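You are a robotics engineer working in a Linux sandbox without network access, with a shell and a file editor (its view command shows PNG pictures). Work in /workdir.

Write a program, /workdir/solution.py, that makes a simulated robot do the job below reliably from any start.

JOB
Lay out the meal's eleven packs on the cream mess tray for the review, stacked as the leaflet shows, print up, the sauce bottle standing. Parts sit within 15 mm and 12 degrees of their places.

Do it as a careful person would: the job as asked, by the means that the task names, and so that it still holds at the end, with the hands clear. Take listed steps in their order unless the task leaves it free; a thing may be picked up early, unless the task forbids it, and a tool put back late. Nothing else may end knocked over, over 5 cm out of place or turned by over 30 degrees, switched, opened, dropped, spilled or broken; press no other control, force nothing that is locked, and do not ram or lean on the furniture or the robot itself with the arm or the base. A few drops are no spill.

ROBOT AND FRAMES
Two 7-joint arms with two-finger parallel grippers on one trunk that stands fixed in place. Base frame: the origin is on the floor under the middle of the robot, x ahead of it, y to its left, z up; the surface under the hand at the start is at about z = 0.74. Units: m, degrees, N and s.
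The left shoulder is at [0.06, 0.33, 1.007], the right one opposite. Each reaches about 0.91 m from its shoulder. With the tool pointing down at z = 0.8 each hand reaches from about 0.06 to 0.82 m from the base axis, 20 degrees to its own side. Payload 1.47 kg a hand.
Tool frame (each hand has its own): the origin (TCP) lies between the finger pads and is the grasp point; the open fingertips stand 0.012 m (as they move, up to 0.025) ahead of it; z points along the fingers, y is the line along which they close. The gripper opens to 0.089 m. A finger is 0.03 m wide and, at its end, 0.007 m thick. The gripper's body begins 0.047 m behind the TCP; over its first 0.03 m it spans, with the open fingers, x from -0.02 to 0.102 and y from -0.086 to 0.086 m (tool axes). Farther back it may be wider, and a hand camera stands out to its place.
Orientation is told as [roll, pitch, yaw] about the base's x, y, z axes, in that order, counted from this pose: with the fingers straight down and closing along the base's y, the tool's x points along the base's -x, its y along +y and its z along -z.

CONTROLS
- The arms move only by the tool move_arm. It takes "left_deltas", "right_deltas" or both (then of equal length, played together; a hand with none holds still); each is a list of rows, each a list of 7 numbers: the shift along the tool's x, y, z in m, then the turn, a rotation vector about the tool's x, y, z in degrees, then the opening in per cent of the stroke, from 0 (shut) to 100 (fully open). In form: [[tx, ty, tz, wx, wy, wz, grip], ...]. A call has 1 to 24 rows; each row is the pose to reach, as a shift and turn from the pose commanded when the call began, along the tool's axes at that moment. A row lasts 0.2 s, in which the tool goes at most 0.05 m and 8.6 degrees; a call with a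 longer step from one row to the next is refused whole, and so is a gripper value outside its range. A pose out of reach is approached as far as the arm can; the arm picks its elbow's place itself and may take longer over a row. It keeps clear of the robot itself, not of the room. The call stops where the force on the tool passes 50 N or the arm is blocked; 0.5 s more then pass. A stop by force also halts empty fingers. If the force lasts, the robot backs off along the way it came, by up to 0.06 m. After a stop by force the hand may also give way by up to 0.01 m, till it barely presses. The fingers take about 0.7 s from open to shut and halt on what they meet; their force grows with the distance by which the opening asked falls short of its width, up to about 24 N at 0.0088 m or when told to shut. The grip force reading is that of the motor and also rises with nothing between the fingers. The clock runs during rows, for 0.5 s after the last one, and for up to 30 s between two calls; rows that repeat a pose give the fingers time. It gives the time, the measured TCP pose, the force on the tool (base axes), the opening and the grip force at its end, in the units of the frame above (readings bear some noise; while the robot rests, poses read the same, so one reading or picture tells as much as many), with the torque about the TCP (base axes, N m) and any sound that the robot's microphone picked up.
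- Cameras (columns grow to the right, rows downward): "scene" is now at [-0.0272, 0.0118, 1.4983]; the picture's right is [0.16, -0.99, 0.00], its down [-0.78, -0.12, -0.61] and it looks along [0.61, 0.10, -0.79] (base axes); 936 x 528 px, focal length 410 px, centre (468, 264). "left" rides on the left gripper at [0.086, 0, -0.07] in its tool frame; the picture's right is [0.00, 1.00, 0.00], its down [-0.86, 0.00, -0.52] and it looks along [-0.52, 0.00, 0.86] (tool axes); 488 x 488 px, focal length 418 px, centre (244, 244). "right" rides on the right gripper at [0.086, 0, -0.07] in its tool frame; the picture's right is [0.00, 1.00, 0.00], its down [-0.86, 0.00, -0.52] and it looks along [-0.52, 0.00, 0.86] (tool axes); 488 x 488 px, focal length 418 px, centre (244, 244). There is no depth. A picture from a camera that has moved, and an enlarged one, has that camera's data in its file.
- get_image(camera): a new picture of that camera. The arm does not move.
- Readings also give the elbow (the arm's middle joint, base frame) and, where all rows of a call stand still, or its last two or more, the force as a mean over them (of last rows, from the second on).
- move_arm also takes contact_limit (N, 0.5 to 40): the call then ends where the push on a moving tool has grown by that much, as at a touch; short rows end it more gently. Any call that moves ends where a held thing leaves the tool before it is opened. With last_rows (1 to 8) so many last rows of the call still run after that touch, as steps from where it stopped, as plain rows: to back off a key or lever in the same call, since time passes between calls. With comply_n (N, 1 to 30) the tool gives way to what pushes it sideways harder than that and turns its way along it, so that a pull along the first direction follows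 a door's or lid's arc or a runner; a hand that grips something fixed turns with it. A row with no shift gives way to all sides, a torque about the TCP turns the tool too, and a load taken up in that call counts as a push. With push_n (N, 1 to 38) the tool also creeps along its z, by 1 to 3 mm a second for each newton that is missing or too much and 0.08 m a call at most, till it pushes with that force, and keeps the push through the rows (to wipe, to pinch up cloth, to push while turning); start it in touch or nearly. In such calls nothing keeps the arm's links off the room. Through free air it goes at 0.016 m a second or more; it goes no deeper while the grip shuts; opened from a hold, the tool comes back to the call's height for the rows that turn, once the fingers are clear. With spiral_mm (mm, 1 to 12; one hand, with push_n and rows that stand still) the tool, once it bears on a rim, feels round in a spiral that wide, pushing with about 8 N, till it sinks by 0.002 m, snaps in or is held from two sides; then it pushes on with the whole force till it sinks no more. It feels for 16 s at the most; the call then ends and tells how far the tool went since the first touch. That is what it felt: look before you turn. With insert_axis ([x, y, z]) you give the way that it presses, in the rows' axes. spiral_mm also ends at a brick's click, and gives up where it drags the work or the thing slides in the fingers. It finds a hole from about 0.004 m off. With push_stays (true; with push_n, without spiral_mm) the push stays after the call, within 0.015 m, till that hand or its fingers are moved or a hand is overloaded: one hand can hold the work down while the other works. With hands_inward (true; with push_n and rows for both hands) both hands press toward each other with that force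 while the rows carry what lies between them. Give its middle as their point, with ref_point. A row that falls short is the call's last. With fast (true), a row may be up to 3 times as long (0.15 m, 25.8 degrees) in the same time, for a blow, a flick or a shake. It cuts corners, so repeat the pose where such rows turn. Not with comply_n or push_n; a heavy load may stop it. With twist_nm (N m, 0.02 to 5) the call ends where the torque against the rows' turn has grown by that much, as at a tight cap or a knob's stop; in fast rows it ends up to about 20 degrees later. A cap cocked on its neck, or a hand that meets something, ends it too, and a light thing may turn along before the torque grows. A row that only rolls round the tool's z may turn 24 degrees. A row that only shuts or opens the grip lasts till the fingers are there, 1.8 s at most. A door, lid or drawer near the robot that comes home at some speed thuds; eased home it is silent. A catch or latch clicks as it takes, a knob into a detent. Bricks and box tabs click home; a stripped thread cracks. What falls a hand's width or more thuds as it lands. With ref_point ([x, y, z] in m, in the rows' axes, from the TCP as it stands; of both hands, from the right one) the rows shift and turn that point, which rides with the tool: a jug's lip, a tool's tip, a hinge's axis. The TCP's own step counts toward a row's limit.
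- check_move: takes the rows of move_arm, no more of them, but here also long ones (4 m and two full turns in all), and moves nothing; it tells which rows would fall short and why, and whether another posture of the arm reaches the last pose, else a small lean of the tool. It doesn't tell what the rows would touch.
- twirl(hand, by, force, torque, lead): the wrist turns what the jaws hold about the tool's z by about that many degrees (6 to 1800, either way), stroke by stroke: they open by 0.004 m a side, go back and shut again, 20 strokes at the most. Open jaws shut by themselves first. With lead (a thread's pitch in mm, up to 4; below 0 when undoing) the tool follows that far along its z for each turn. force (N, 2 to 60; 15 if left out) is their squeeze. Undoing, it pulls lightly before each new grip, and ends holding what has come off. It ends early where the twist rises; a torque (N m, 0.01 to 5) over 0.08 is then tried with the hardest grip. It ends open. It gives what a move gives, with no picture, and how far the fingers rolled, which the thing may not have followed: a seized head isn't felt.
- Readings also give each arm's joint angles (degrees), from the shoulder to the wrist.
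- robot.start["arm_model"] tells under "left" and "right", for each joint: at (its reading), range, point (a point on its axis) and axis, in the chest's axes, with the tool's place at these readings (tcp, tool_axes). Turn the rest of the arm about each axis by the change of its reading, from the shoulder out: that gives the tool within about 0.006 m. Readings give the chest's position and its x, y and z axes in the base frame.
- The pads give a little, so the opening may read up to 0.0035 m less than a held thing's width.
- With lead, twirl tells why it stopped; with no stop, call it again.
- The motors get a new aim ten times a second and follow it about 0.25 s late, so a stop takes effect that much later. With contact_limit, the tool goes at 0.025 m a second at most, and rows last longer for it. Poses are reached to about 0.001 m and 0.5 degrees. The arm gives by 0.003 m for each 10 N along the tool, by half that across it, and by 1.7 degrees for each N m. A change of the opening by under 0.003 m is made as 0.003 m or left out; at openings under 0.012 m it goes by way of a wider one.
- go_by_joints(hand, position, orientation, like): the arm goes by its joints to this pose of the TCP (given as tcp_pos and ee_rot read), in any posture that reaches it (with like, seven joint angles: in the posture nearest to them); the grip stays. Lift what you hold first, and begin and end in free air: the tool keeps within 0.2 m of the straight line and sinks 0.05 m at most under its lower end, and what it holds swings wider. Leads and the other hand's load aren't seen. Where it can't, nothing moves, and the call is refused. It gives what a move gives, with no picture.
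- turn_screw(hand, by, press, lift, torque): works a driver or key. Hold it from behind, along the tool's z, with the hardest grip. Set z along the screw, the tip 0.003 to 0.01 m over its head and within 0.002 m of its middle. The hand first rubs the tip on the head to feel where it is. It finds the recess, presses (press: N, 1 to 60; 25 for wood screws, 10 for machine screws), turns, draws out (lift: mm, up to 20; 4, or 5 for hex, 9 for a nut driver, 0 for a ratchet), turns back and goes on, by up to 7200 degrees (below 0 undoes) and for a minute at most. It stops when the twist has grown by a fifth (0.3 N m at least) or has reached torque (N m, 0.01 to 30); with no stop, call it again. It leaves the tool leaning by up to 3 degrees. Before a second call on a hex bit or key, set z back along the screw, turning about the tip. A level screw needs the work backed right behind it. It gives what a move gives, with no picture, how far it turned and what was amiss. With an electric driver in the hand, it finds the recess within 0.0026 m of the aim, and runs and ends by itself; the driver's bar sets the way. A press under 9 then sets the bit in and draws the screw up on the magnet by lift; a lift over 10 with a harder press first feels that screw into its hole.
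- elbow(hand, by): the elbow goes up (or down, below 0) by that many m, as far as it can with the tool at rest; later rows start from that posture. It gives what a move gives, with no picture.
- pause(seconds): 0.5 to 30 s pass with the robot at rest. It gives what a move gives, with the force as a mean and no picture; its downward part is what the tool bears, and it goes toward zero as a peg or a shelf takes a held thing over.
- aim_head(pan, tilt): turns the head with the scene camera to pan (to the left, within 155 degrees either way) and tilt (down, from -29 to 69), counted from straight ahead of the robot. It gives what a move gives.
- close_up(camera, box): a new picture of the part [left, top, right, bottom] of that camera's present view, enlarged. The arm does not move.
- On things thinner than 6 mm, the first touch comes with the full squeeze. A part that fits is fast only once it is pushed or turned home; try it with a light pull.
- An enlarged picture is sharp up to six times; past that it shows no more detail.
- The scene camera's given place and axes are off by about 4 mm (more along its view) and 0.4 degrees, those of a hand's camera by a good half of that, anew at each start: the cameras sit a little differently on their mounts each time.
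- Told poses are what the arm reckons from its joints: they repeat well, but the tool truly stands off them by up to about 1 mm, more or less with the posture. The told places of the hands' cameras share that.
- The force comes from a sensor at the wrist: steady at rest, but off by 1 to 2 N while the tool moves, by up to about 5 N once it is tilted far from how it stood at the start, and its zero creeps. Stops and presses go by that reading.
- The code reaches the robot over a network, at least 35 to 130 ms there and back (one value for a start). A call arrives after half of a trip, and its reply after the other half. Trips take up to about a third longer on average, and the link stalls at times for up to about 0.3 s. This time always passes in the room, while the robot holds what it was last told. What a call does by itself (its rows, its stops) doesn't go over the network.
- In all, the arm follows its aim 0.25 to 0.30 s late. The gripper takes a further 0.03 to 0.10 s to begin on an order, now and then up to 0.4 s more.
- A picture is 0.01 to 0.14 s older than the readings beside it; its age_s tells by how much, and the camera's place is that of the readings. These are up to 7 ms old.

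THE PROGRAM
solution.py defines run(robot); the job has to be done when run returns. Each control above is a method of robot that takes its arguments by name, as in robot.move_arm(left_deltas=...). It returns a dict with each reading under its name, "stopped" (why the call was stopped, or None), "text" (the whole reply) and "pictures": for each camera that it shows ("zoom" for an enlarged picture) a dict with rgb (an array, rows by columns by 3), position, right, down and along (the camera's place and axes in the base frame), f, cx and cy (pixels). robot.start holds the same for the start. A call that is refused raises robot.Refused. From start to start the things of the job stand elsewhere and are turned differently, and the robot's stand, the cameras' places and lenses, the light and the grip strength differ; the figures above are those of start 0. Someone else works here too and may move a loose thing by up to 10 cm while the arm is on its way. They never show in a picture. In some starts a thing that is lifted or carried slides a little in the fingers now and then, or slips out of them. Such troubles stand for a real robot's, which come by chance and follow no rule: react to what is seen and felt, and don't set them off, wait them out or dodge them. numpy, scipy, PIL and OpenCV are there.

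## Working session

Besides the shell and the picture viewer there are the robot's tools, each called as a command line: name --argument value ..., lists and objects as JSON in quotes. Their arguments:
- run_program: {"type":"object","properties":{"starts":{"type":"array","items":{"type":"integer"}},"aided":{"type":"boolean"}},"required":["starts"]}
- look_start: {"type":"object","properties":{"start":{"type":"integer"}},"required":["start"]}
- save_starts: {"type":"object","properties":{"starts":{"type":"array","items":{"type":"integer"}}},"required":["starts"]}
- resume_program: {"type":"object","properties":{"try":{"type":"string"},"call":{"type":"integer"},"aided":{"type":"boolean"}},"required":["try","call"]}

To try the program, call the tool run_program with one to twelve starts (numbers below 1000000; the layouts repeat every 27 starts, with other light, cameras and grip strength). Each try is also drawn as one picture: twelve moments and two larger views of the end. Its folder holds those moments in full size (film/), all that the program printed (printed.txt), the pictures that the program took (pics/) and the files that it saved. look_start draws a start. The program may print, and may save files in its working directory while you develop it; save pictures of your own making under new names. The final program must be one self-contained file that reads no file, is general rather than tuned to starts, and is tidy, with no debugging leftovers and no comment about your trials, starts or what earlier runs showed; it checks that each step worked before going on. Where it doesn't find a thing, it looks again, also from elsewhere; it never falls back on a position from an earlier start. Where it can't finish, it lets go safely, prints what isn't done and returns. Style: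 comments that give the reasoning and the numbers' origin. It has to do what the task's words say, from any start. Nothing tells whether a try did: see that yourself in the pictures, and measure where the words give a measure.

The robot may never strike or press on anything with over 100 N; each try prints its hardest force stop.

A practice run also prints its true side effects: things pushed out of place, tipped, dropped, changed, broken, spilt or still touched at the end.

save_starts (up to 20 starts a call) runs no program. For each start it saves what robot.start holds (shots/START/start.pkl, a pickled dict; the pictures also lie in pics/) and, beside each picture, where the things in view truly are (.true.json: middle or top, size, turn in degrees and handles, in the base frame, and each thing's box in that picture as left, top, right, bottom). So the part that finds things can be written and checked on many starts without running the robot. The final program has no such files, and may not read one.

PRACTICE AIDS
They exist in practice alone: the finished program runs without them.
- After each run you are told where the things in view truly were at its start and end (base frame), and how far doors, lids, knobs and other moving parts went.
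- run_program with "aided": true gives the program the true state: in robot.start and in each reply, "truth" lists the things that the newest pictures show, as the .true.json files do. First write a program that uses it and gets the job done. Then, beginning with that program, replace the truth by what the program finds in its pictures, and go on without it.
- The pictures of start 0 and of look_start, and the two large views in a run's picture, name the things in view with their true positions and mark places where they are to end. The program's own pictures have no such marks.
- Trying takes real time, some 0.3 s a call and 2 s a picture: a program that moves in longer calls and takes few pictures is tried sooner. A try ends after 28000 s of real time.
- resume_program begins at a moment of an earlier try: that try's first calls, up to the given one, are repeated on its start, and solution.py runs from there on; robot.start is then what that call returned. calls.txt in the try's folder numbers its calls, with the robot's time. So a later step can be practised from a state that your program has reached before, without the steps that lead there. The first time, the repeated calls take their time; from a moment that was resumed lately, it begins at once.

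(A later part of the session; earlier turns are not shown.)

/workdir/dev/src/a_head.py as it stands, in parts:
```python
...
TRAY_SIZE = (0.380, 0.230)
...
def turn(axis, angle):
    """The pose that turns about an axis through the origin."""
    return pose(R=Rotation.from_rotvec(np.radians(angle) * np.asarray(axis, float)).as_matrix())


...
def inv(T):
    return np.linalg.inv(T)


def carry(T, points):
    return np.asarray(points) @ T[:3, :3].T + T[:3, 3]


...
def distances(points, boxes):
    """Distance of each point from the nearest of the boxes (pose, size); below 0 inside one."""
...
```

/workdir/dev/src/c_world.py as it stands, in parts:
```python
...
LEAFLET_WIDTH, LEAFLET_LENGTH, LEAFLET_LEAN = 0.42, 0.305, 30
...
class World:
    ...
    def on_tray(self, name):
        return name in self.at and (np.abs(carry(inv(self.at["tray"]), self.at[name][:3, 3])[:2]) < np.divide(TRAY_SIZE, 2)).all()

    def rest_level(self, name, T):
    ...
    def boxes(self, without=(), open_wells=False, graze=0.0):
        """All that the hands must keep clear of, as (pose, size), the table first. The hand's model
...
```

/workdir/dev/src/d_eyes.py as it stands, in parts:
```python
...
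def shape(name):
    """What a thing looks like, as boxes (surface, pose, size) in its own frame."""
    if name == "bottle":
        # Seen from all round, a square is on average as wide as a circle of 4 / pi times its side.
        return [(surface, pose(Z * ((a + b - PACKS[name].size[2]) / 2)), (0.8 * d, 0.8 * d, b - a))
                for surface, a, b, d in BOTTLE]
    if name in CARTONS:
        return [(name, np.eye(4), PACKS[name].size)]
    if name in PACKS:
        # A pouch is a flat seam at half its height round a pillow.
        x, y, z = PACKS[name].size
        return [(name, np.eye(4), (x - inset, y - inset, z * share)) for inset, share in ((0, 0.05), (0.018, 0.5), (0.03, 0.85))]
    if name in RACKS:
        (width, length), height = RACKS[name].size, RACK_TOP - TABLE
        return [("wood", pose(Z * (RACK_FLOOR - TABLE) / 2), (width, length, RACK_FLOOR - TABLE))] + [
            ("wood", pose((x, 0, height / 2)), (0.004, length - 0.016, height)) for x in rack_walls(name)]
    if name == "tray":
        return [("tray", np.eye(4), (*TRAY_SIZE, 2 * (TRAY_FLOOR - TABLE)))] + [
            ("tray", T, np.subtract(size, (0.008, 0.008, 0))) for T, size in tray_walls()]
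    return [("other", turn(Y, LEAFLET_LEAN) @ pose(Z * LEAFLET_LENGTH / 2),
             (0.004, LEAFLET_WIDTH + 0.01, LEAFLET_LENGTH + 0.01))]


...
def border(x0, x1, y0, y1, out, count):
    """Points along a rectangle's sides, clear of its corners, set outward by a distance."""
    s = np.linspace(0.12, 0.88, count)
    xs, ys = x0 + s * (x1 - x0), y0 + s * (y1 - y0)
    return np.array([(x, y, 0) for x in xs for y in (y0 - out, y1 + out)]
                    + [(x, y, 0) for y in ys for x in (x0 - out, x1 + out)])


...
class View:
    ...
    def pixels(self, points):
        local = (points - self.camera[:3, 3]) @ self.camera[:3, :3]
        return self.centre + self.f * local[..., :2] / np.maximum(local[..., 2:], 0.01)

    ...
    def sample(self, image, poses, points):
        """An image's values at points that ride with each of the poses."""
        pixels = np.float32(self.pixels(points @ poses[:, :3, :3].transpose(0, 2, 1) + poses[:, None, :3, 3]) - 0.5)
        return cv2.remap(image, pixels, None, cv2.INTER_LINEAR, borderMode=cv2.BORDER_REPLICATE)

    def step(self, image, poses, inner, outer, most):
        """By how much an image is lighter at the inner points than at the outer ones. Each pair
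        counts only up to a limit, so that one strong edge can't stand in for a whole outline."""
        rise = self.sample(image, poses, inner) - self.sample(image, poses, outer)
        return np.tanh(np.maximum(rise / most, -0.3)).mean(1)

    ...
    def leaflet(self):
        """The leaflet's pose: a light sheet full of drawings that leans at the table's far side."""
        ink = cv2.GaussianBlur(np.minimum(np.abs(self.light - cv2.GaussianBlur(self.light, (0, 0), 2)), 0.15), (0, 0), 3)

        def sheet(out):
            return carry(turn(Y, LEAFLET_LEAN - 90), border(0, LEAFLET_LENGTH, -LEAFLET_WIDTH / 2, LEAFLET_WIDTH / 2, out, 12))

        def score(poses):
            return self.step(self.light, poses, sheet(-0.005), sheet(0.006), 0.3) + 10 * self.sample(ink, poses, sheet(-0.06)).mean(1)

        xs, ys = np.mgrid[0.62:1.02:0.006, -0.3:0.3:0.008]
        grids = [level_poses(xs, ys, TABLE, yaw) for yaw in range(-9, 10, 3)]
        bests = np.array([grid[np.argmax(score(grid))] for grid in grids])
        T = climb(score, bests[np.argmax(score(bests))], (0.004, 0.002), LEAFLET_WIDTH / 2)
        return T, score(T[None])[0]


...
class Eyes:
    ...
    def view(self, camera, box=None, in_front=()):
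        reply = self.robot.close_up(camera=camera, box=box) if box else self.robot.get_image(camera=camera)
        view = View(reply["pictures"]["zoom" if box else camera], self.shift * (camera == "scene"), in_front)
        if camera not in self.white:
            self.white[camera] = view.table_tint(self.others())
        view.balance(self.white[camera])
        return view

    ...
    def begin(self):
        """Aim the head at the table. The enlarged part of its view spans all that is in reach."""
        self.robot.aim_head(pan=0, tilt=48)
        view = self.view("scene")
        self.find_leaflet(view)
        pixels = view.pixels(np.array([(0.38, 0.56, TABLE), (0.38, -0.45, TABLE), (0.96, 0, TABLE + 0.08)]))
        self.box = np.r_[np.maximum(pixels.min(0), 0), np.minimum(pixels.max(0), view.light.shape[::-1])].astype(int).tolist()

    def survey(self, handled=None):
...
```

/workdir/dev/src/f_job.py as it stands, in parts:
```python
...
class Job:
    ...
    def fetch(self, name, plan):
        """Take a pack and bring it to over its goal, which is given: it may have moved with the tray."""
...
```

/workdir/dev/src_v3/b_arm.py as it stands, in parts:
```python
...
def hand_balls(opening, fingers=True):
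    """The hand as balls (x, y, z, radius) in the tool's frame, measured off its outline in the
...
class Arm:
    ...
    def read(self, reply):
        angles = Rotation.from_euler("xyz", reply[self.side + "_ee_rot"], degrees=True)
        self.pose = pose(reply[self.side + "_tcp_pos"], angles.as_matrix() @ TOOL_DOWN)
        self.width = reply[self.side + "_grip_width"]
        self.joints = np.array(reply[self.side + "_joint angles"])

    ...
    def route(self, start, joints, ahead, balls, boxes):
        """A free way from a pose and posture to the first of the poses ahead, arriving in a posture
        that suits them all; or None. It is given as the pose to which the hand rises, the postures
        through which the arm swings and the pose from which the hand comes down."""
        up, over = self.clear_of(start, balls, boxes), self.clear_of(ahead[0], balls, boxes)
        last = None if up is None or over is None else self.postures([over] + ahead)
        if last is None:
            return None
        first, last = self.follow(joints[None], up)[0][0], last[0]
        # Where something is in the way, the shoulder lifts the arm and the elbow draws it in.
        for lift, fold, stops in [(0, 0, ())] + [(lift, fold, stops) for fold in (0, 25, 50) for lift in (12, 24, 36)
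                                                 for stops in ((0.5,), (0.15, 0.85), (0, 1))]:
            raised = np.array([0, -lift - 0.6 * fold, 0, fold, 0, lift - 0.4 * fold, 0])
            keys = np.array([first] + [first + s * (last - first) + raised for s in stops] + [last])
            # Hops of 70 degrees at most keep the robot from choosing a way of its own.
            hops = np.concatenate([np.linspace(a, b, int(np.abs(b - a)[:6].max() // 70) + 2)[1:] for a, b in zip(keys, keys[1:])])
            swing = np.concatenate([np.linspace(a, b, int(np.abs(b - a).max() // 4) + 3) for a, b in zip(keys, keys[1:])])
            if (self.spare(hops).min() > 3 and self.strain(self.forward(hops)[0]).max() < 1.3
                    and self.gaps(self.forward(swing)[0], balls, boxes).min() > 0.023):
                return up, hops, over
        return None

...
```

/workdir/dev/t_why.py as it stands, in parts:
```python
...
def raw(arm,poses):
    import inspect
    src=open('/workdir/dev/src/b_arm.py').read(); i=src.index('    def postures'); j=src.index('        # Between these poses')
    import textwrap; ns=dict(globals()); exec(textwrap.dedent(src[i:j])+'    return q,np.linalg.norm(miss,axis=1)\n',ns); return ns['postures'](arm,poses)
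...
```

```bash
cd /workdir/dev; cat src/e_plan.py
```

```text
# ---------------------------------------------------------------------------------------------
# Planning grips and put-downs
# ---------------------------------------------------------------------------------------------

# tool: the tool's pose in the pack's frame; width: the most that the pack measures between the
# fingers; opening: that of the fingers on their way in; cost: how awkward it is.
Grip = namedtuple("Grip", "cost tool width opening")
# fetch: the hand's poses from its stand-off to the grip and the lift; put: those at the goal.
Plan = namedtuple("Plan", "cost arm grip fetch goal put")
Lowering = namedtuple("Lowering", "cost touch down out opening")
BITE = 0.003          # the TCP this far inside a pack's edge puts 28 mm of the pads on it
STAND_OFF = 0.060     # the last look: the fingertips are still above even the bottle's cap
OUT_OF_SLOT = 0.050   # the racks' walls stand 38 mm over their floor
LEANS = (0, 15, -15, 28, -28, 40, -40, 50, -50, 60, -60, 70, -70)


def backed(T, by):
    return T @ pose((0, 0, -by))


def way_in(T):
    """The poses by which the hand comes to a grip: along its fingers, the last 15 mm upright."""
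    over = moved(T, Z * 0.015)
    return [backed(over, STAND_OFF - 0.015), over, T]


def edge_grips(name):
    """Pinches on the faces of a standing pack, at its upper edge. In a far rack the tool has to
    lean in the pack's plane, or take it nearer to one end."""
    length, width, thick = PACKS[name].size
    for side, skew, along in itertools.product((1, -1), (0, 12, -12, 25, -25, 38, -38), (0, 0.2, -0.2)):
        R = np.array([np.cross(side * Z, X), side * Z, X]).T
        tool = pose((BITE - length / 2, along * width, 0)) @ turn(Z, skew) @ pose(R=R)
        yield Grip(abs(skew) / 15 + 8 * abs(along), tool, thick, thick + 0.022)


def letting_go(grip):
    """The opening at which the fingers leave a pack that they have set down."""
    return min(grip.opening, grip.width + 0.011)


def leaning(yaw, lean, opening, height, short=0.0):
    """The tool leaning about its line of closing, with the fingers' lowest part at a height over a
    pack's middle. Their tips are square, so from about 35 degrees on that part is a corner."""
    sin, cos = np.sin(np.radians(lean)), np.cos(np.radians(lean))
    corner = FINGER_WIDTH / 2 * cos * np.clip(lean / 35, -1, 1)
    tips = pose((short * np.sign(lean) - corner, 0, height + FINGER_WIDTH / 2 * abs(sin)))
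    return backed(turn(Z, yaw) @ tips @ turn(Y, lean) @ pose(R=TOOL_DOWN), tip_ahead(opening))


def side_grips(name, at, askew=0):
    """Grips on the sides of a pack as it rests. One that is askew may turn the pack as it shuts,
    so it serves only to bring the pack to a better spot."""
    face, is_round = face_up(at), name == "bottle" and at[2, 2] > 0.7
    size = np.abs(face[:3, :3].T) @ PACKS[name].size
    for yaw, lean, short, spare in itertools.product(range(0, 360, 15), LEANS, (0, 0.25), (0.02, 0.011)):
        off = 0 if is_round else abs(wrap(yaw, 90))
        width, length = size[:2] if abs(wrap(yaw, 180)) > 45 else size[1::-1]
        width = width / np.cos(np.radians(off)) + FINGER_WIDTH * np.tan(np.radians(off))
        if off <= askew and width < STROKE - 0.004 and (lean or not short):
            # The fingers end 2.5 mm over a pack's underside, and 12 mm over the standing bottle's,
            # which puts the pads on its body and keeps them off the tray's ribs.
            tool = face @ leaning(yaw, lean, width, (0.012 if is_round else 0.0025) - size[2] / 2, short * length)
            cost = (lean / 28) ** 2 + width / 0.06 + (width > length + 0.001) + off / 15 + 5 * short + (spare < 0.02)
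            yield Grip(cost, tool, width, min(STROKE, width + spare))


def top_grips(name):
    """Both fingertips set well apart on a pack's top, which lets them slide it and turn it."""
    size = PACKS[name].size
    span = max(0.012, min(size[:2]) - 0.04)
    for yaw, lean in itertools.product(range(0, 360, 30), LEANS[:9]):
        yield Grip((lean / 28) ** 2, leaning(yaw, lean, span, size[2] / 2), span, span)


def lowering(name, goal, tool, boxes):
    """The gentlest free way to lay a pinched pack flat, or None.

    The hand is too thick to hold a pack level just over the tray. So the pack's far edge is set
    down first, at a slope; the fingers part; the lower one, on which the near edge now rests, sinks
    almost to the support and is drawn out. At 45 degrees the pad (friction near 1) then neither
    pushes nor drags the pack. Where a rack stands behind the hand, the finger has to be steeper.
    """
    length, _, thick = PACKS[name].size
    opening = thick + 0.026
    edge = pose((-length / 2, 0, -thick / 2))
    finger = pose((0, 0, (opening - thick) / 2)) @ tool @ pose((0, 0, tip_ahead(thick) - tip_ahead(opening)))
    overlap = length / 2 + carry(tool, Z * tip_ahead(thick))[0]
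    support = goal[2, 3] - thick / 2
    balls = hand_balls(opening)
    # A plump pouch skids off the finger and stops just beyond its tip. In a well the far wall
    # catches it; on top of the stack the fingertip has to stay over the place of its near edge.
    skids = name in ("cake", "raisins", "sundries")

    def sloped(slope, ahead):
        rad = np.radians(slope)
        return goal @ pose((ahead, 0, length / 2 * np.sin(rad) + thick / 2 * (np.cos(rad) - 1))) @ turn(Y, slope)

    def under(slope, ahead, steep, lap):
        return sloped(slope, ahead) @ edge @ turn(Y, steep - slope) @ inv(edge) @ pose((lap - overlap, 0, 0)) @ finger

    options = [((steep - 45) / 12 + (first - 45) / 20 + spare / 0.008 + (25 - flatter) / 50, first, steep, spare, flatter)
               for first in (45, 55) for steep in (45, 51, 57, 63, 69, 75) if steep >= first
               for spare in (0, 0.008, 0.018) for flatter in (25, 0)]
    for cost, first, steep, spare, flatter in sorted(options):
        # The far edge lands 12 mm short of its place, safely on the support, and slides the rest.
        rad = np.radians(first)
        ahead = (0.005 if skids else length / 2 * (1 - np.cos(rad))) + thick / 2 * np.sin(rad) - 0.012
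        lap = min(0.012, overlap)
        lowest = (carry(under(0, 0, steep, lap), balls[:, :3])[:, 2] - balls[:, 3]).min()
        last = np.degrees(np.arcsin(min(0.7, (max(support, TRAY_RIM) + 0.003 + spare - lowest) / length)))
        down = [under(*values) for values in np.linspace((first - 4, ahead, first, overlap), (last, 0, steep, lap), 8)]
        way = goal[:3, :3] @ carry(turn(Y, steep - flatter), -X)
        out = [moved(down[-1], way * by) for by in np.arange(0.005, 0.026, 0.005)]
        out += [moved(out[-1], Z * by) for by in (0.02, 0.045, 0.07)]
        touch = sloped(first, ahead) @ tool
        if room_round([touch] + down + out, balls, boxes).min() > 0.002:
            return Lowering(cost, touch, down[1:], out, opening)
    return None


def strain_of(arm, ways, opening, boxes):
    """The worst strain along each way (lists of as many poses); 9 where the hand would touch."""
    ways = np.asarray(ways)
    strain = arm.strain(ways).max(1)
    near = np.flatnonzero(strain <= 1.1)
    if len(near):
        gaps = arm.gaps(ways[near].reshape(-1, 4, 4), hand_balls(opening), boxes)
        strain[near[gaps.reshape(len(near), -1).min(1) < 0.001]] = 9
    return strain


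def taking(arms, at, grips, boxes, lift):
    """The grips that an arm can take on a pack, as plans that lack a goal, the best first."""
    plans = []
    for opening, alike in itertools.groupby(sorted(grips, key=lambda grip: grip.opening), lambda grip: grip.opening):
        alike = list(alike)
        ways = [way_in(at @ grip.tool) + [moved(at @ grip.tool, Z * lift)] for grip in alike]
        for arm in arms:
            plans += [Plan(grip.cost + 2 * strain ** 2 + wrung(arm, way[2]), arm, grip, way, None, None)
                      for grip, way, strain in zip(alike, ways, strain_of(arm, ways, opening, boxes)) if strain <= 1.1]
    return sorted(plans, key=lambda plan: plan.cost)


def wrung(arm, T):
    """A cost for the last joint, which is in mid range when the hand's camera faces outward."""
    out = T[:3, 3] - arm.shoulder
    return 0.5 * (wrap(twist_of(T[:3, :3] @ TOOL_DOWN) + 180 - np.degrees(np.arctan2(out[1], out[0]))) / 180) ** 4


def best_first(plans, goals, finish):
    """Whole plans in the order of their cost. finish gives the poses at the goal and what they add."""
    ready = []
    for plan in plans:
        while ready and ready[0].cost <= plan.cost:
            yield ready.pop(0)
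        for goal in goals:
            cost, put = finish(plan, goal)
            if put:
                ready.append(plan._replace(cost=plan.cost + cost + wrung(plan.arm, put[1]), goal=goal, put=put))
        ready.sort(key=lambda plan: plan.cost)
    yield from ready


def laying(plans, name, goals, boxes):
    """The plans by which a pinched pack can be laid on one of the goals."""
    def finish(plan, goal):
        # A quick look at the reach saves the search for a free way.
        near = plan.arm.strain(goal @ turn(Y, 45) @ moved(plan.grip.tool, -0.015 * X)) < 2
        way = near and lowering(name, goal, plan.grip.tool, boxes)
        put = way and [moved(way.touch, Z * 0.04), way.touch, way.down[-1], way.out[-1]]
        strain = strain_of(plan.arm, [put], plan.grip.width, boxes)[0] if way else 9
        return (way.cost + 2 * strain ** 2, put) if strain <= 1.1 else (0, None)
    return best_first(plans, goals, finish)


def setting(plans, goals, boxes, rise=0.0):
    """The plans by which a pack can be set on one of the goals as it is held, or let go from a
    height over it. The fingers have to point downward there, and close along a level line."""
    def finish(plan, goal):
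        tool = goal @ plan.grip.tool
        put = tool[2, 2] < -0.33 and abs(tool[2, 1]) < 0.1 and way_in(tool)
        strain = strain_of(plan.arm, [put], letting_go(plan.grip), boxes)[0] if put else 9
        return (2 * strain ** 2, put) if strain <= 1.1 else (0, None)
    return best_first(plans, [moved(goal, Z * rise) for goal in goals], finish)


def turned_goals(world, name):
    return [world.goal(name) @ turn(Z, yaw) for yaw in range(0, 360, 30 if name == "bottle" else 180)]


def free_spots(world, name, rests=(np.eye(4),)):
    """Poses on the bare table, within easy reach of both hands, where a pack can wait in one of
    the given attitudes. The table's near edge lies 0.56 m before the leaflet's foot."""
    size, at = PACKS[name].size, world.at
    nearest = max(0.36, at["leaflet"][0, 3] - 0.47 if "leaflet" in at else at["tray"][0, 3] - 0.05)
    spots = np.mgrid[0:0.25:0.03, -0.3:0.5:0.03, :1].reshape(3, -1).T + (nearest, 0, TABLE + 0.015)
    room = distances(spots, world.boxes(without=(name,))[1:]) - max(size) / 2
    x, y, _ = spots[np.argmin(np.linalg.norm(spots[:, :2] - (0.40, 0.05), axis=1) + 6 * np.maximum(0.07 - room, 0))]
    return [level(x, y, TABLE + np.ptp(carry(rest, corners(size))[:, 2]) / 2, yaw) @ rest
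            for rest in rests for yaw in range(0, 360, 30)]
```

```bash
cd /workdir/dev; cat src/f_job.py
```

```text
# ---------------------------------------------------------------------------------------------
# Doing the job
# ---------------------------------------------------------------------------------------------

# A pack is left alone within GOOD of its place. One that has been seen so, or that four tries
# haven't got there, may be FAIR. The job's own limits are 15 mm and 12 degrees.
GOOD = (0.007, 5.0)
FAIR = (0.011, 9.0)
TRIES = 9


class Moved(Setback):
    """The hand's own camera has found the pack somewhat elsewhere, which calls for a new plan."""


class Job:
    def __init__(self, robot):
        self.robot, self.world = robot, World()
        self.arms = [Arm(robot, "left"), Arm(robot, "right")]
        self.eyes = Eyes(robot, self.world)
        self.replanned = False  # whether the last move was given up for a new plan
        self.taken = None  # while a pack is held: the hand's pose where it was gripped
        self.tries, self.accepted, self.failed = dict.fromkeys(PACKS, 0), set(), []
        # The packs that get a look from above after each move: those that fell, and the bottle,
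        # which looks the same to the scene camera standing or toppled away from it.
        self.doubtful = {"bottle"}

    def stand_back(self):
        """Take both hands out of the scene camera's view and out of each other's way."""
        for arm in self.arms:
            home = pose((0.32, 0.56 * arm.sign, 1.04)) @ turn(Z, 180 + 20 * arm.sign) @ pose(R=TOOL_DOWN)
            for rise in (0, 0.05, 0.05):
                if apart(arm.aim, home)[0] > 0.01:
                    try:
                        if rise:
                            arm.go([moved(arm.aim, Z * rise)], contact_limit=10)
                        arm.travel([home], self.world.boxes(open_wells=True))
                    except Setback as setback:
                        print(f"{arm.side} hand: {setback}")

    def from_above(self, arm, point, distance=0.42, tilts=(0, 12, 24, 36)):
        """A hand's view of a point, or None if the arm can't get there; the hand then stands back.
        From 0.42 m it takes in the whole tray. Tilted outward, the camera reaches farther points."""
        out, view = point - arm.shoulder, None
        for tilt in tilts:
            camera = level(*point, np.degrees(np.arctan2(out[1], out[0]))) @ turn(Y, -tilt)
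            T = camera @ pose(Z * distance, np.array([-Y, -X, -Z]).T) @ inv(HAND_CAMERA)
            if view is None and arm.strain(T) < 0.8:
                with contextlib.suppress(Setback):
                    arm.travel([T], self.world.boxes())
                    view = self.eyes.hand_view(arm)
        self.stand_back()
        return view

    def inspect(self, name):
        """See from close by how a pack rests."""
        point = self.world.at[name][:3, 3]
        for arm in sorted(self.arms, key=lambda arm: np.linalg.norm(arm.shoulder - point)):
            arm.set_opening(STROKE)
            view = self.from_above(arm, point, 0.28, (24, 36, 12))
            if view:
                return self.eyes.identify(view, name)

    def search(self, names):
        """Look for what the enlarged view doesn't show: in the whole view, then with the hands."""
        def lacking():
            return any(name not in self.world.at for name in names)

        if lacking():
            self.eyes.find_missing(self.eyes.view("scene"))
        for x, y in itertools.product((0.72, 0.48), (0.42, 0.12, -0.12, -0.42)):
            if lacking():
                view = self.from_above(self.arms[y < 0], np.array([x, y, TABLE]))
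                if view:
                    self.eyes.find_missing(view)

    def calibrate(self):
        """Measure the tray with both hands. That also gives their cameras the table's tint."""
        trays = []
        for arm in self.arms:
            view = self.from_above(arm, self.world.at["tray"][:3, 3])
            T, outline = view.tray(self.world.at["tray"]) if view else (None, 0)
            if outline > 0.6 and apart(T, self.world.at["tray"])[0] < 0.03:
                trays.append(T)
        if trays:
            self.eyes.calibrate(trays)

    def rehearse(self, name, plan, carried):
        """Whether the arm's joints allow a plan, with free ways to the pack and on to its goal."""
        world, arm, grip = self.world, plan.arm, plan.grip
        fetch = arm.postures(plan.fetch)
        if fetch is None or arm.postures(plan.put) is None:
            return False
        load = np.r_[hand_balls(grip.width), load_balls(PACKS[name].size, grip.tool)]
        return bool(arm.route(arm.aim, arm.joints, plan.fetch, hand_balls(grip.opening), world.boxes())
                    and (not carried or arm.route(plan.fetch[-1], fetch[-1], plan.put, load, world.boxes(without=(name,)))))

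    def reach_for(self, name, plan):
        """Bring the open fingers to just over their grip, which is given, after a last look."""
        world, arm, planned = self.world, plan.arm, self.world.at[name]
        arm.set_opening(plan.grip.opening)
        arm.travel(plan.fetch, world.boxes())
        if not self.eyes.look_closely(arm, name):
            del world.at[name]
            raise Setback("it isn't where it was")
        distance, angle = apart(planned, world.at[name])
        # A pack that leans on something seems to lie elsewhere from every side; one new plan will do.
        if distance > 0.04 or (not self.replanned and (distance > 0.014 or angle > 8)):
            raise Moved("it has been moved")
        arm.go(way_in(world.at[name] @ plan.grip.tool)[:2], step=0.02, contact_limit=4)
        return world.at[name] @ plan.grip.tool

    def take(self, name, plan):
        """Grip a pack. If the fingers don't shut to its width, they leave it as it is."""
        arm, grip = plan.arm, plan.grip
        tool = self.reach_for(name, plan)
        if arm.feel(tool, 3.0) and apart(arm.pose, tool)[0] > 0.003:
            raise Setback("the fingers met something")
        if not self.world.standing(name) and self.eyes.is_gone(arm, name):
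            raise Setback("it is no longer between the fingers")
        arm.set_opening(0.0)
        if not 0.004 < arm.width < grip.width + 0.004:
            arm.set_opening(grip.opening)
            raise Setback("the grip missed")
        self.taken = arm.aim

    def fetch(self, name, plan):
        """Take a pack and bring it to over its goal, which is given: it may have moved with the tray."""
        world, arm, tray = self.world, plan.arm, self.world.at["tray"]
        self.take(name, plan)
        width = arm.width
        arm.go([moved(arm.aim, plan.fetch[3][:3, 3] - plan.fetch[2][:3, 3])], step=0.012)
        if arm.width > width - 0.003:
            arm.travel(plan.put, world.boxes(without=(name,)), load_balls(PACKS[name].size, plan.grip.tool))
        if arm.width <= width - 0.003:
            raise Setback("it slipped out of the fingers")
        if apart(plan.goal, world.goal(name))[0] > 0.02:
            return plan.goal
        self.eyes.watch_tray()
        return world.at["tray"] @ inv(tray) @ plan.goal

    def come_over(self, name, arm, tool, goal):
        """Bring the held pack the last bit of the way; a longer way needs a path of its own."""
        if apart(arm.aim, goal)[0] > 0.05:
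            arm.travel([goal], self.world.boxes(without=(name,)), load_balls(PACKS[name].size, tool))
        else:
            arm.go([goal], step=0.015)

    def lay(self, name, plan):
        """Take a pack from its rack and lay it flat."""
        world, arm = self.world, plan.arm
        goal, tool = self.fetch(name, plan), plan.grip.tool
        way = lowering(name, goal, tool, world.boxes(without=(name,)))
        if way is None:
            raise Setback("no room to lay it down")
        self.come_over(name, arm, tool, moved(way.touch, Z * 0.02))
        arm.feel(moved(way.touch, -Z * 0.010))
        arm.set_opening(way.opening)
        world.at[name], self.taken = goal, None
        arm.go(way.down + way.out, step=0.02)

    def set_down(self, name, plan):
        """Take a pack by its sides and set it on its goal."""
        arm = plan.arm
        goal, tool = self.fetch(name, plan), plan.grip.tool
        self.come_over(name, arm, tool, moved(goal @ tool, Z * 0.015))
        arm.feel(moved(goal @ tool, -Z * 0.006), 1.5, step=0.003)
        arm.set_opening(letting_go(plan.grip))
        self.world.at[name], self.taken = pose((*goal[:2, 3], self.world.rest_level(name, goal)), goal[:3, :3]), None
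        arm.go(way_in(arm.aim)[1::-1], step=0.015)

    def back_off(self, name, plan):
        """After a setback: put a pack that is still held back where it was, and get clear."""
        arm, taken, self.taken = plan.arm, self.taken, None
        if taken is not None and arm.width > 0.004:
            try:
                above = moved(taken, plan.fetch[3][:3, 3] - plan.fetch[2][:3, 3])
                if apart(arm.aim, taken)[0] > apart(above, taken)[0] + 0.003:
                    arm.travel([above], self.world.boxes(without=(name,)), load_balls(PACKS[name].size, plan.grip.tool))
                arm.feel(taken)
            except Setback:
                arm.feel(moved(arm.aim, Z * (TABLE + 0.02 - arm.aim[2, 3])))
            arm.set_opening(plan.grip.opening)
        if taken is not None:
            del self.world.at[name]
            self.doubtful.add(name)
        if arm.gaps([arm.aim], hand_balls(arm.width), self.world.boxes())[0] < 0.02 or taken is not None:
            arm.play(through([arm.aim] + way_in(arm.aim)[1::-1]))

    def slide(self, name, plan):
        """Press the fingertips on a pack and slide it home. They hold it better than what it lies
        on does (friction near 1 against 0.33), and that in turn lies firmer on its own support."""
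        world, arm = self.world, plan.arm
        motion = plan.goal @ inv(world.at[name])  # as the scene camera, which sees the tray too, has it
        tool = self.reach_for(name, plan)
        if not arm.feel(moved(tool, -Z * 0.008), 3.0, step=0.002):
            raise Setback("the fingertips found nothing")
        goal = motion @ tool
        goal[2, 3] = arm.aim[2, 3]
        arm.play(between(arm.aim, goal, step=0.003, step_angle=2), push_n=4)
        world.at[name] = plan.goal
        arm.go(way_in(arm.aim)[1::-1], step=0.015)

    def from_rack(self, name):
        """Moves for a standing pack as (action, plans), the most direct first."""
        world, boxes, goals = self.world, self.world.boxes(without=(name,)), turned_goals(self.world, name)
        pinches = taking(self.arms, world.at[name], edge_grips(name), boxes, OUT_OF_SLOT)
        yield self.lay, laying(pinches, name, goals, boxes)
        if min(PACKS[name].size[:2]) < STROKE - 0.004:
            yield self.lay, laying(pinches, name, free_spots(world, name), boxes)

    def from_loose(self, name):
        """Moves for a pack that is out of the racks as (action, plans), the most direct first."""
        world, at = self.world, self.world.at[name]
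        boxes, goals = world.boxes(without=(name,), open_wells=True), turned_goals(world, name)
        print_up = at[2, 2] > 0.7
        if print_up and min(PACKS[name].size[:2]) > 0.07 and world.error(name)[0] < 0.05:
            goal = min(goals, key=lambda goal: apart(goal, at)[1])
            yield self.slide, setting(taking(self.arms, at, top_grips(name), boxes, 0.03), [goal], boxes)
        # Where the fingers have no room beside its place, the pack is let go from the rim's height.
        grips = taking(self.arms, at, side_grips(name, at), boxes, 0.03)
        for rise in (0, 0.014):
            yield self.set_down, setting(grips[:40] if print_up and rise else grips, goals, boxes, rise)
        # Leaning first one way and then the other, the hand turns a pack by a good quarter turn.
        # One that lies print down is stood on edge, if it can be 20 degrees past it, and falls on.
        for tilt, rise in itertools.product(() if print_up else (0,) if at[2, 2] > -0.7 else (70, 90), (0, 0.014)):
            rests = [turn(axis, tilt) for axis in ((X, -X, Y, -Y) if tilt else (X,))]
            yield self.set_down, setting(grips, free_spots(world, name, rests), boxes, rise)
        # Failing all that, it is set down as it lies, turned, where there is room for the hand.
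        spots = [spot for spot in free_spots(world, name, [inv(face_up(at))]) if apart(spot, at)[1] > 20]
        for graze in (0, 0.007):
            boxes = world.boxes(without=(name,), open_wells=True, graze=graze)
            yield self.set_down, setting(taking(self.arms, at, side_grips(name, at, 30), boxes, 0.03), spots, boxes)

    def next_move(self, name):
        """The best move that the arms can make. One like those that have failed is the last resort."""
        world, last_resort = self.world, None
        for action, plans in self.from_rack(name) if world.standing(name) else self.from_loose(name):
            for plan in itertools.islice(plans, 16):
                failed = any(arm is plan.arm and np.less(apart(grip, plan.fetch[2]), (0.015, 14)).all()
                             for arm, grip in self.failed)
                if not (failed and last_resort) and self.rehearse(name, plan, action != self.slide):
                    if not failed:
                        return action, plan
                    last_resort = action, plan
        return last_resort

    def in_place(self, name, limits):
        return name in self.world.at and np.less_equal(self.world.error(name), limits).all()

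    def next_pack(self):
        """The first pack in the leaflet's order that needs work and can have it: what it is to lie
        on is there, and nothing lies on it yet."""
        for name, pack in PACKS.items():
            if self.in_place(name, FAIR if name in self.accepted or self.tries[name] >= 4 else GOOD):
                self.accepted.add(name)
            elif (self.tries[name] < TRIES and all(self.in_place(below, (0.02, 15)) for below in pack.on)
                  and not any(name in PACKS[above].on and self.in_place(above, (0.03, 90)) for above in PACKS)):
                return name
        return None

    def attempt(self, name, action, plan):
        """Make a move, whatever comes of it, and stand back."""
        moved_away = False
        try:
            action(name, plan)
        except Moved:
            moved_away = True
        except (Setback, self.robot.Refused) as setback:
            print(f"{name}: {setback}")
            self.failed.append((plan.arm, plan.fetch[2]))
            self.back_off(name, plan)
        self.replanned = moved_away
        self.stand_back()

    def work_on(self, name):
        """Make one move with a pack and see what came of it."""
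        self.tries[name] += 1
        self.accepted.discard(name)
        move = name in self.world.at and self.next_move(name)
        if move:
            self.attempt(name, *move)
            if self.replanned:
                return
        else:
            # A closer look may show it to lie otherwise than it seemed to; many more won't.
            self.tries[name] += TRIES // 3
            self.doubtful.add(name)
        self.eyes.survey(name)
        self.search([name])
        if name in self.doubtful and name in self.world.at:
            self.inspect(name)

    def run(self):
        self.stand_back()
        self.eyes.begin()
        self.eyes.survey()
        self.search(["tray"])
        if "tray" not in self.world.at:
            print("Not done: the tray wasn't found, so no pack is laid out.")
            return
        self.calibrate()
        self.search(THINGS)
        for name in iter(self.next_pack, None):
            self.work_on(name)
        undone = [name for name in PACKS if not self.in_place(name, (0.015, 12))]
        print(f"Not done: {', '.join(undone)}." if undone else "All eleven packs are seen in their places.")


def run(robot):
    Job(robot).run()
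```

```bash
cd /workdir/dev; rm -rf src_v4; cp -r src src_v4
python3 - <<'EOF'
import re
def sub(f, a, b):
    p='src/'+f; s=open(p).read(); assert s.count(a)==1,(f,a,s.count(a)); open(p,'w').write(s.replace(a,b))
sub('b_arm.py','''            hops = np.concatenate([np.linspace(a, b, int(np.abs(b - a)[:6].max() // 70) + 2)[1:] for a, b in zip(keys, keys[1:])])
            swing = np.concatenate([np.linspace(a, b, int(np.abs(b - a).max() // 4) + 3) for a, b in zip(keys, keys[1:])])
''','''            legs = list(zip(keys, keys[1:]))
            hops = np.concatenate([np.linspace(a, b, int(np.abs(b - a)[:6].max() // 70) + 2)[1:] for a, b in legs])
            swing = np.concatenate([np.linspace(a, b, int(np.abs(b - a).max() // 4) + 3) for a, b in legs])
''')
sub('c_world.py','''        return name in self.at and (np.abs(carry(inv(self.at["tray"]), self.at[name][:3, 3])[:2]) < np.divide(TRAY_SIZE, 2)).all()
''','''        return name in self.at and distances(self.at[name][:3, 3], [(self.at["tray"], (*TRAY_SIZE, 1.0))]) < 0
''')
sub('d_eyes.py','''        return [(name, np.eye(4), (x - inset, y - inset, z * share)) for inset, share in ((0, 0.05), (0.018, 0.5), (0.03, 0.85))]
''','''        return [(name, np.eye(4), (x - inset, y - inset, z * share))
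                for inset, share in ((0, 0.05), (0.018, 0.5), (0.03, 0.85))]
''')
sub('d_eyes.py','''        ink = cv2.GaussianBlur(np.minimum(np.abs(self.light - cv2.GaussianBlur(self.light, (0, 0), 2)), 0.15), (0, 0), 3)

        def sheet(out):
            return carry(turn(Y, LEAFLET_LEAN - 90), border(0, LEAFLET_LENGTH, -LEAFLET_WIDTH / 2, LEAFLET_WIDTH / 2, out, 12))

        def score(poses):
            return self.step(self.light, poses, sheet(-0.005), sheet(0.006), 0.3) + 10 * self.sample(ink, poses, sheet(-0.06)).mean(1)
''','''        detail = np.abs(self.light - cv2.GaussianBlur(self.light, (0, 0), 2))
        ink, half = cv2.GaussianBlur(np.minimum(detail, 0.15), (0, 0), 3), LEAFLET_WIDTH / 2

        def sheet(out):
            return carry(turn(Y, LEAFLET_LEAN - 90), border(0, LEAFLET_LENGTH, -half, half, out, 12))

        def score(poses):
            return (self.step(self.light, poses, sheet(-0.005), sheet(0.006), 0.3)
                    + 10 * self.sample(ink, poses, sheet(-0.06)).mean(1))
''')
sub('d_eyes.py','(0.004, 0.002), LEAFLET_WIDTH / 2)','(0.004, 0.002), half)')
sub('d_eyes.py','''        self.box = np.r_[np.maximum(pixels.min(0), 0), np.minimum(pixels.max(0), view.light.shape[::-1])].astype(int).tolist()
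''','''        pixels = np.clip(pixels, 0, view.light.shape[::-1]).astype(int)
        self.box = np.r_[pixels.min(0), pixels.max(0)].tolist()
''')
sub('e_plan.py','''    options = [((steep - 45) / 12 + (first - 45) / 20 + spare / 0.008 + (25 - flatter) / 50, first, steep, spare, flatter)
''','''    options = [((steep - 45) / 12 + (first - 45) / 20 + spare / 0.008 + (25 - flatter) / 50,
                first, steep, spare, flatter)
''')
sub('f_job.py','''        return bool(arm.route(arm.aim, arm.joints, plan.fetch, hand_balls(grip.opening), world.boxes())
                    and (not carried or arm.route(plan.fetch[-1], fetch[-1], plan.put, load, world.boxes(without=(name,)))))
''','''        if arm.route(arm.aim, arm.joints, plan.fetch, hand_balls(grip.opening), world.boxes()) is None:
            return False
        return not carried or bool(arm.route(plan.fetch[-1], fetch[-1], plan.put, load, world.boxes(without=(name,))))
''')
EOF
./build.sh final; cat t_dry.py; cat t_margin.py; cat harness.py; cat t_judge.py
```

```text
long lines []
1497 solution.py
"""Dry run of the whole job on a kinematic stand-in."""
exec(open('/workdir/dev/common.py').read())
import traceback
class Fake:
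    Refused=KeyError
    def __init__(s,start): s.start=start; s.state=dict(start); s.calls=0; s.rows=0; s.arms=None; s.grip=.016; s.worst=999; s.k=None
    def put(s,h,T,q):
        o=s.state; o[h+'_tcp_pos']=list(T[:3,3]); o[h+'_ee_rot']=list(Rotation.from_matrix(T[:3,:3]@TOOL_DOWN).as_euler('xyz',degrees=True))
        o[h+'_joint angles']=list(q); o['stopped']=None; s.calls+=1; L=s.arms[h].limits
        s.worst=min(s.worst,np.minimum(q-L[:,0],L[:,1]-q).min()); return o
    def go_by_joints(s,hand,position,orientation,like):
        return s.put(hand,pose(position,Rotation.from_euler('xyz',orientation,degrees=True).as_matrix()@TOOL_DOWN),np.array(like))
    def move_arm(s,left_deltas=None,right_deltas=None,**kw):
        h='left' if left_deltas else 'right'; rows=left_deltas or right_deltas; arm=s.arms[h]
        P=[arm.aim@pose(r[:3],Rotation.from_rotvec(r[3:6],degrees=True).as_matrix()) for r in rows]; s.rows+=len(rows)
        for A,B in zip([arm.aim]+P,P):
            d,a=apart(A,B); assert d<=.05 and a<=8.6,(d,a)
        q=arm.joints[None]
        for T in P[::-3][::-1]: q=arm.follow(q,T,steps=3)[0]
        o=s.put(h,P[-1],q[0]); w=rows[-1][6]*.00089; o[h+'_grip_width']=w if w>0 else s.grip
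        o['stopped']='touch' if kw.get('contact_limit')==3.0 and s.k=='slide' else None
        return o
class Eyes:
    def __init__(s,*a): pass
    def missing(s): return []
    def hand_view(s,a): return None
    def __getattr__(s,k): return lambda *a,**k: True
def dry(s,jog=None):
    r,w=layout(s); f=Fake(r.start); job=Job(f); job.world.at.update(w.at); f.arms={a.side:a for a in job.arms}; out=[]
    if jog: jog(job.world)
    for k in ('lay','set_down','slide'):
        def g(name,plan,*a,k=k,fn=getattr(job,k)):
            f.k=k; f.grip=min(plan.grip.width,.085); out.append('%s%s%s%.1f'%(name[:2]+':','' if k in('lay','set_down') else k+'-',plan.arm.side[0],plan.cost)); return fn(name,plan,*a)
        setattr(job,k,g)
    t0=time.time()
    try: job.run()
    except Exception: print(traceback.format_exc()[-600:])
    print(s,' '.join(out),f.calls,'%.0f'%f.worst,'%.0fs'%(time.time()-t0),flush=True)
if __name__=='__main__':
    for s in (map(int,sys.argv[1:]) if sys.argv[1:] else range(27)): dry(s)
"""how far ahead the right guess is in the first search"""
exec(open('/workdir/dev/common.py').read())
from multiprocessing import Pool
def work(d):
    S=shots(d); full=loadpic(S[0]['file']); k=1 if S[1]['cam']=='zoom' else 3; pic=loadpic(S[k]['file']); true=dict(S[k]['true'])
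    w=World(); e=Eyes(None,w); v=View(full); white=v.table_tint([]); e.find_leaflet(v)
    v=View(pic); v.balance(white); out=[]; f0=v.fit; fits=[]
    def f(at,*a):
        s=f0(at,*a); n=list(at)[0]; fits.append((n,s.move@at[n],s,a[1][0] if len(a)>1 else 0)); return s
    v.fit=f
    for n in THINGS[1:]:
        if n in w.at: continue
        fits.clear(); e.find(v,n)
        if n=='tray' or n not in true: continue
        good=[];far=[];flip=[]
        for m,T,s,st in fits:
            if st<0.007: continue
            dd,a=apart(T,true[n]); val=s.fit*s.shown*(1 if T[2,2]>.5 else .7)
            (far if dd>.05 else flip if (n in RACKS and a>60) or T[2,2]<.5 else good).append((val*max(s.bounded,0),val,s.bounded))
        g,fa,fl=[max(l,default=(0,0,0)) for l in (good,far,flip)]
        if g[0]<1.25*fl[0] or g[0]<2*fa[0] or g[0]<.35 or g[2]<.5: out.append('%s good %.2f(b%.2f) far %.2f(b%.2f) flip %.2f;'%(n,g[0],g[2],fa[0],fa[2],fl[0]))
        if n not in w.at or apart(w.at[n],true[n])[0]>.025: out.append('WRONG '+n)
    return d.split('/')[-1],*out
if __name__=='__main__':
    ds=sum([sorted(glob.glob('/workdir/'+a)) for a in sys.argv[1:]],[])
    for r in Pool(2).imap(work,ds): print(*r,flush=True)

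# ======================= development harness (not part of the solution) =======================
import pickle, time, traceback
class Tap:
    """Counts calls, keeps the truth that came with each picture."""
    def __init__(s, robot):
        s.r = robot; s.start = robot.start; s.Refused = robot.Refused; s.n = 0; s.truth = None; s.shots = []; s.tag = ''; s.time = 0
        s.log = open('log.txt', 'w'); s.world = None; s.spent = {}; s.t0 = time.time(); s.last = robot.start
    def __getattr__(s, k):
        def call(**kw):
            s.n += 1
            t0 = time.time()
            try: o = getattr(s.r, k)(**kw)
            except s.Refused as e: s.note(f'  REFUSED {k} {str(e)[:100]}'); raise
            s.spent[k] = s.spent.get(k, 0) + time.time() - t0; s.time = o.get('time', s.time)
            if o.get('pictures'):
                s.truth = o.get('truth')
                for c, p in o['pictures'].items():
                    s.shots.append(dict(n=s.n, cam=c, of=kw.get('camera'), tag=s.tag, truth=s.truth, at=dict(s.world.at), shift=s.job.eyes.shift.copy(), white=dict(s.job.eyes.white),
                                        hands={h: (s.last[h + '_tcp_pos'], s.last[h + '_ee_rot'], s.last[h + '_grip_width']) for h in ('left', 'right')}))
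            if k == 'go_by_joints':
                s.last = o; h = kw['hand']; s.note(f"  swing {h[0]} -> {o[h + '_tcp_pos']} {o[h + '_ee_rot']} w{o[h + '_grip_width']} j {[round(v) for v in o[h + '_joint angles']]} off {np.abs(np.subtract(o[h + '_joint angles'], kw['like'])).max():.0f} {o['stopped'] or ''}")
            if k == 'move_arm':
                s.last = o; h = 'left' if 'left_deltas' in kw else 'right'
                s.note(f"  move {h[0]} {len(kw[h + '_deltas'])} {({a: b for a, b in kw.items() if 'deltas' not in a} or '')} -> {o[h + '_tcp_pos']} {o[h + '_ee_rot']} F{o[h + '_force']} w{o[h + '_grip_width']} j {[round(v) for v in o[h + '_joint angles']]} {o['stopped'] or ''} {o.get('sound') or ''}")
            extra = [l for l in o['text'].split('\n') if 'sound' in l or 'heard' in l]
            if extra: s.note('    ' + ' '.join(extra)[:200])
            return o
        return call
    def note(s, t):
        s.log.write(f'{s.n} t{s.time} {t}\n'); s.log.flush()
def off_by(n, T, U):
    o = inv(T) @ U; tilt = np.degrees(np.arccos(np.clip(o[2, 2], -1, 1)))
    return np.linalg.norm(o[:3, 3]) * 1e3, tilt if n == 'bottle' else apart(T, U)[1] if n not in PACKS or abs(T[2, 2]) < .5 else max(tilt, abs(wrap(yaw_of(o), 180)))
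def run(robot):
    tap = Tap(robot); job = Job(tap); tap.world = job.world; tap.job = job; brief = []; true = {}
    def wrapped(k):
        f = getattr(job, k)
        def g(name, plan, *a):
            tap.tag = k + ' ' + name
            tap.note(f'{k} {name} {plan.arm.side} cost {plan.cost:.1f} grip {plan.grip.cost:.1f} width {plan.grip.width:.3f}')
            brief.append(f'{name[:3]}:{k[:3]}')
            try: return f(name, plan, *a)
            except Setback as e:
                tap.note(f'SETBACK {e}'); brief.append('!'); raise
        setattr(job, k, g)
    for k in ACTIONS: wrapped(k)
    def compare(names):
        if not tap.truth: return
        true.update(from_truth(tap.truth, true))
        for n in names:
            if n in true and n != 'leaflet':
                if n not in job.world.at: tap.note('LOST ' + n); brief.append('lost-' + n); continue
                d, a = off_by(n, true[n], job.world.at[n])
                if d > 12 or a > 7: tap.note('MISSEEN %s %.0f/%.0f' % (n, d, a)); brief.append('mis-%s%.0f/%.0f' % (n[:3], d, a))
    survey, closely = job.eyes.survey, job.eyes.look_closely
    def surveyed(*a, **k):
        r = survey(*a, **k); n = tap.tag.split()[-1] if tap.tag else None
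        compare([n] if n else [*RACKS, 'tray', 'matches', 'mints', 'jam', 'bottle'])
        if n and n in job.world.at:
            o = inv(job.world.goal(n)) @ job.world.at[n]
            t = '(%.0f %.0f/%.0f)' % (*(o[:2, 3] * 1e3), job.world.error(n)[1]); u = ''
            if n in true:
                w = World(); w.at = true; o = inv(w.goal(n)) @ true[n]; u = ' true (%.0f %.0f %.0f/%.0f)' % (*(o[:3, 3] * 1e3), w.error(n)[1])
            tap.note('RESULT ' + n + t + u)
            if not job.in_place(n, GOOD): brief.append(t)
        return r
    def looked(arm, name):
        r = closely(arm, name); compare([name]); return r
    job.eyes.survey, job.eyes.look_closely = surveyed, looked
    ident, gone, ink = job.eyes.identify, job.eyes.is_gone, View.ink
    def inked(v, T, size):
        r = ink(v, T, size); tap.note('INK %.0f %s' % (np.degrees(np.arccos(np.clip(T[2, 2], -1, 1))), r and round(float(r), 3))); return r
    def identified(view, name):
        before = job.world.at[name]; ident(view, name); T = job.world.at[name]; t = [t for t in tap.truth or [] if true_name(t) == name]
        tilt = np.degrees(np.arccos(np.clip(T[2, 2], -1, 1))); d = np.linalg.norm(T[:3, 3] - t[0]['centre']) * 1e3 if t else -1
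        tap.note('IDENT %s %s tilt %.0f true %s off %.0f%s' % (name, T[:3, 3].round(3), tilt, t and t[0]['tilt'], d, ' NOT FOUND' * (T is before)))
        if tilt > 5 or d > 8 or T is before or (t and t[0]['tilt'] > 5): brief.append('id%.0f~%s/%.0f%s' % (tilt, t and round(t[0]['tilt']), d, '?' * (T is before)))
    def is_gone(arm, name):
        r = gone(arm, name)
        if r: brief.append('gone')
        return r
    View.ink, job.eyes.identify, job.eyes.is_gone = inked, identified, is_gone
    exec(HOOK, dict(globals(), job=job, tap=tap, brief=brief))
    try: job.run()
    except Exception: print(traceback.format_exc()[-700:])
    tap.note('SPENT %s total %.0f' % ({k: round(v) for k, v in tap.spent.items()}, time.time() - tap.t0))
    pickle.dump(tap.shots, open('shots.pkl', 'wb'))
    line = ' '.join(brief); tap.note('BRIEF ' + line)
    for w in ('cra:lay', 'sac:lay', 'ste:lay', 'hea:lay', 'cak:lay', 'rai:lay', 'sun:lay', 'mat:set', 'min:set', 'jam:set', 'bot:set'): line = line.replace(w, w[:3])
    print(line)
ACTIONS = ('lay', 'set_down', 'slide')
# judge aided runs by the last truth in shots.pkl
import sys,glob,pickle
from common import *
for d in sorted(sum([glob.glob('/workdir/runs/'+a) for a in sys.argv[1:]],[])):
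    S=pickle.load(open(d+'/shots.pkl','rb')); at={}; raw={}
    for s in S:
        if s['truth']:
            at=from_truth(s['truth'],at); raw.update({true_name(t):t for t in s['truth']})
    w=World(); w.at=at
    P=[n for n in PACKS if not w.standing(n)]; e={n:w.error(n) for n in P}; wd=max(e,key=lambda n:e[n][0]); wa=max(e,key=lambda n:e[n][1]); wt=max(P,key=lambda n:raw[n]['tilt'])
    print(d.split('/')[-1],'worst %s %.1f mm, %s %.1f deg, tilt %s %.0f'%(wd,e[wd][0]*1e3,wa,e[wa][1],wt,raw[wt]['tilt']))
```

```bash
cd /workdir; grep -n -B3 -A3 '^# -----' solution.py | grep -n '' | sed -n 1,140p
```

```text
1:7-import numpy as np
2:8-from scipy.spatial.transform import Rotation
3:9-
4:10:# ---------------------------------------------------------------------------------------------
5:11-# The job. Lengths are in m, angles in degrees, poses are 4 x 4 matrices.
6:12:# ---------------------------------------------------------------------------------------------
7:13-
8:14-TABLE = 0.74
9:15-TRAY_SIZE = (0.380, 0.230)
10:--
11:56-    """A step didn't go as planned; the pack is looked for again and the step planned anew."""
12:57-
13:58-
14:59:# ---------------------------------------------------------------------------------------------
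15:60-# Geometry
16:61:# ---------------------------------------------------------------------------------------------
17:62-
18:63-def unit(v):
19:64-    return v / np.maximum(np.linalg.norm(v, axis=-1, keepdims=True), 1e-12)
20:--
21:148-    return nearest
22:149-
23:150-
24:151:# ---------------------------------------------------------------------------------------------
25:152-# The arms
26:153:# ---------------------------------------------------------------------------------------------
27:154-
28:155-FINGER_WIDTH = 0.032
29:156-# The hand camera in the tool's frame: x is the picture's right, y its down, z its view.
30:--
31:388-            self.go(ahead[:1])
32:389-
33:390-
34:391:# ---------------------------------------------------------------------------------------------
35:392-# What is known of the table
36:393:# ---------------------------------------------------------------------------------------------
37:394-
38:395-LEAFLET_WIDTH, LEAFLET_LENGTH, LEAFLET_LEAN = 0.42, 0.305, 30
39:396-
40:--
41:494-
42:495-
43:496-
44:497:# ---------------------------------------------------------------------------------------------
45:498-# Seeing
46:499:# ---------------------------------------------------------------------------------------------
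47:500-
48:501-# A tint is (ln red/green, ln blue/green) less that of the table, which takes out both brightness
49:502-# and a camera's colour cast. Each surface is a line of tints, from shade to warm light or sheen.
50:--
51:979-        at[name] = ways[np.argmax([0.5 if ink is None else ink > PRINTED for ink in inks])]
52:980-
53:981-
54:982:# ---------------------------------------------------------------------------------------------
55:983-# Planning grips and put-downs
56:984:# ---------------------------------------------------------------------------------------------
57:985-
58:986-# tool: the tool's pose in the pack's frame; width: the most that the pack measures between the
59:987-# fingers; opening: that of the fingers on their way in; cost: how awkward it is.
60:--
61:1183-            for rest in rests for yaw in range(0, 360, 30)]
62:1184-
63:1185-
64:1186:# ---------------------------------------------------------------------------------------------
65:1187-# Doing the job
66:1188:# ---------------------------------------------------------------------------------------------
67:1189-
68:1190-# A pack is left alone within GOOD of its place. One that has been seen so, or that four tries
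69:1191-# haven't got there, may be FAIR. The job's own limits are 15 mm and 12 degrees.
```

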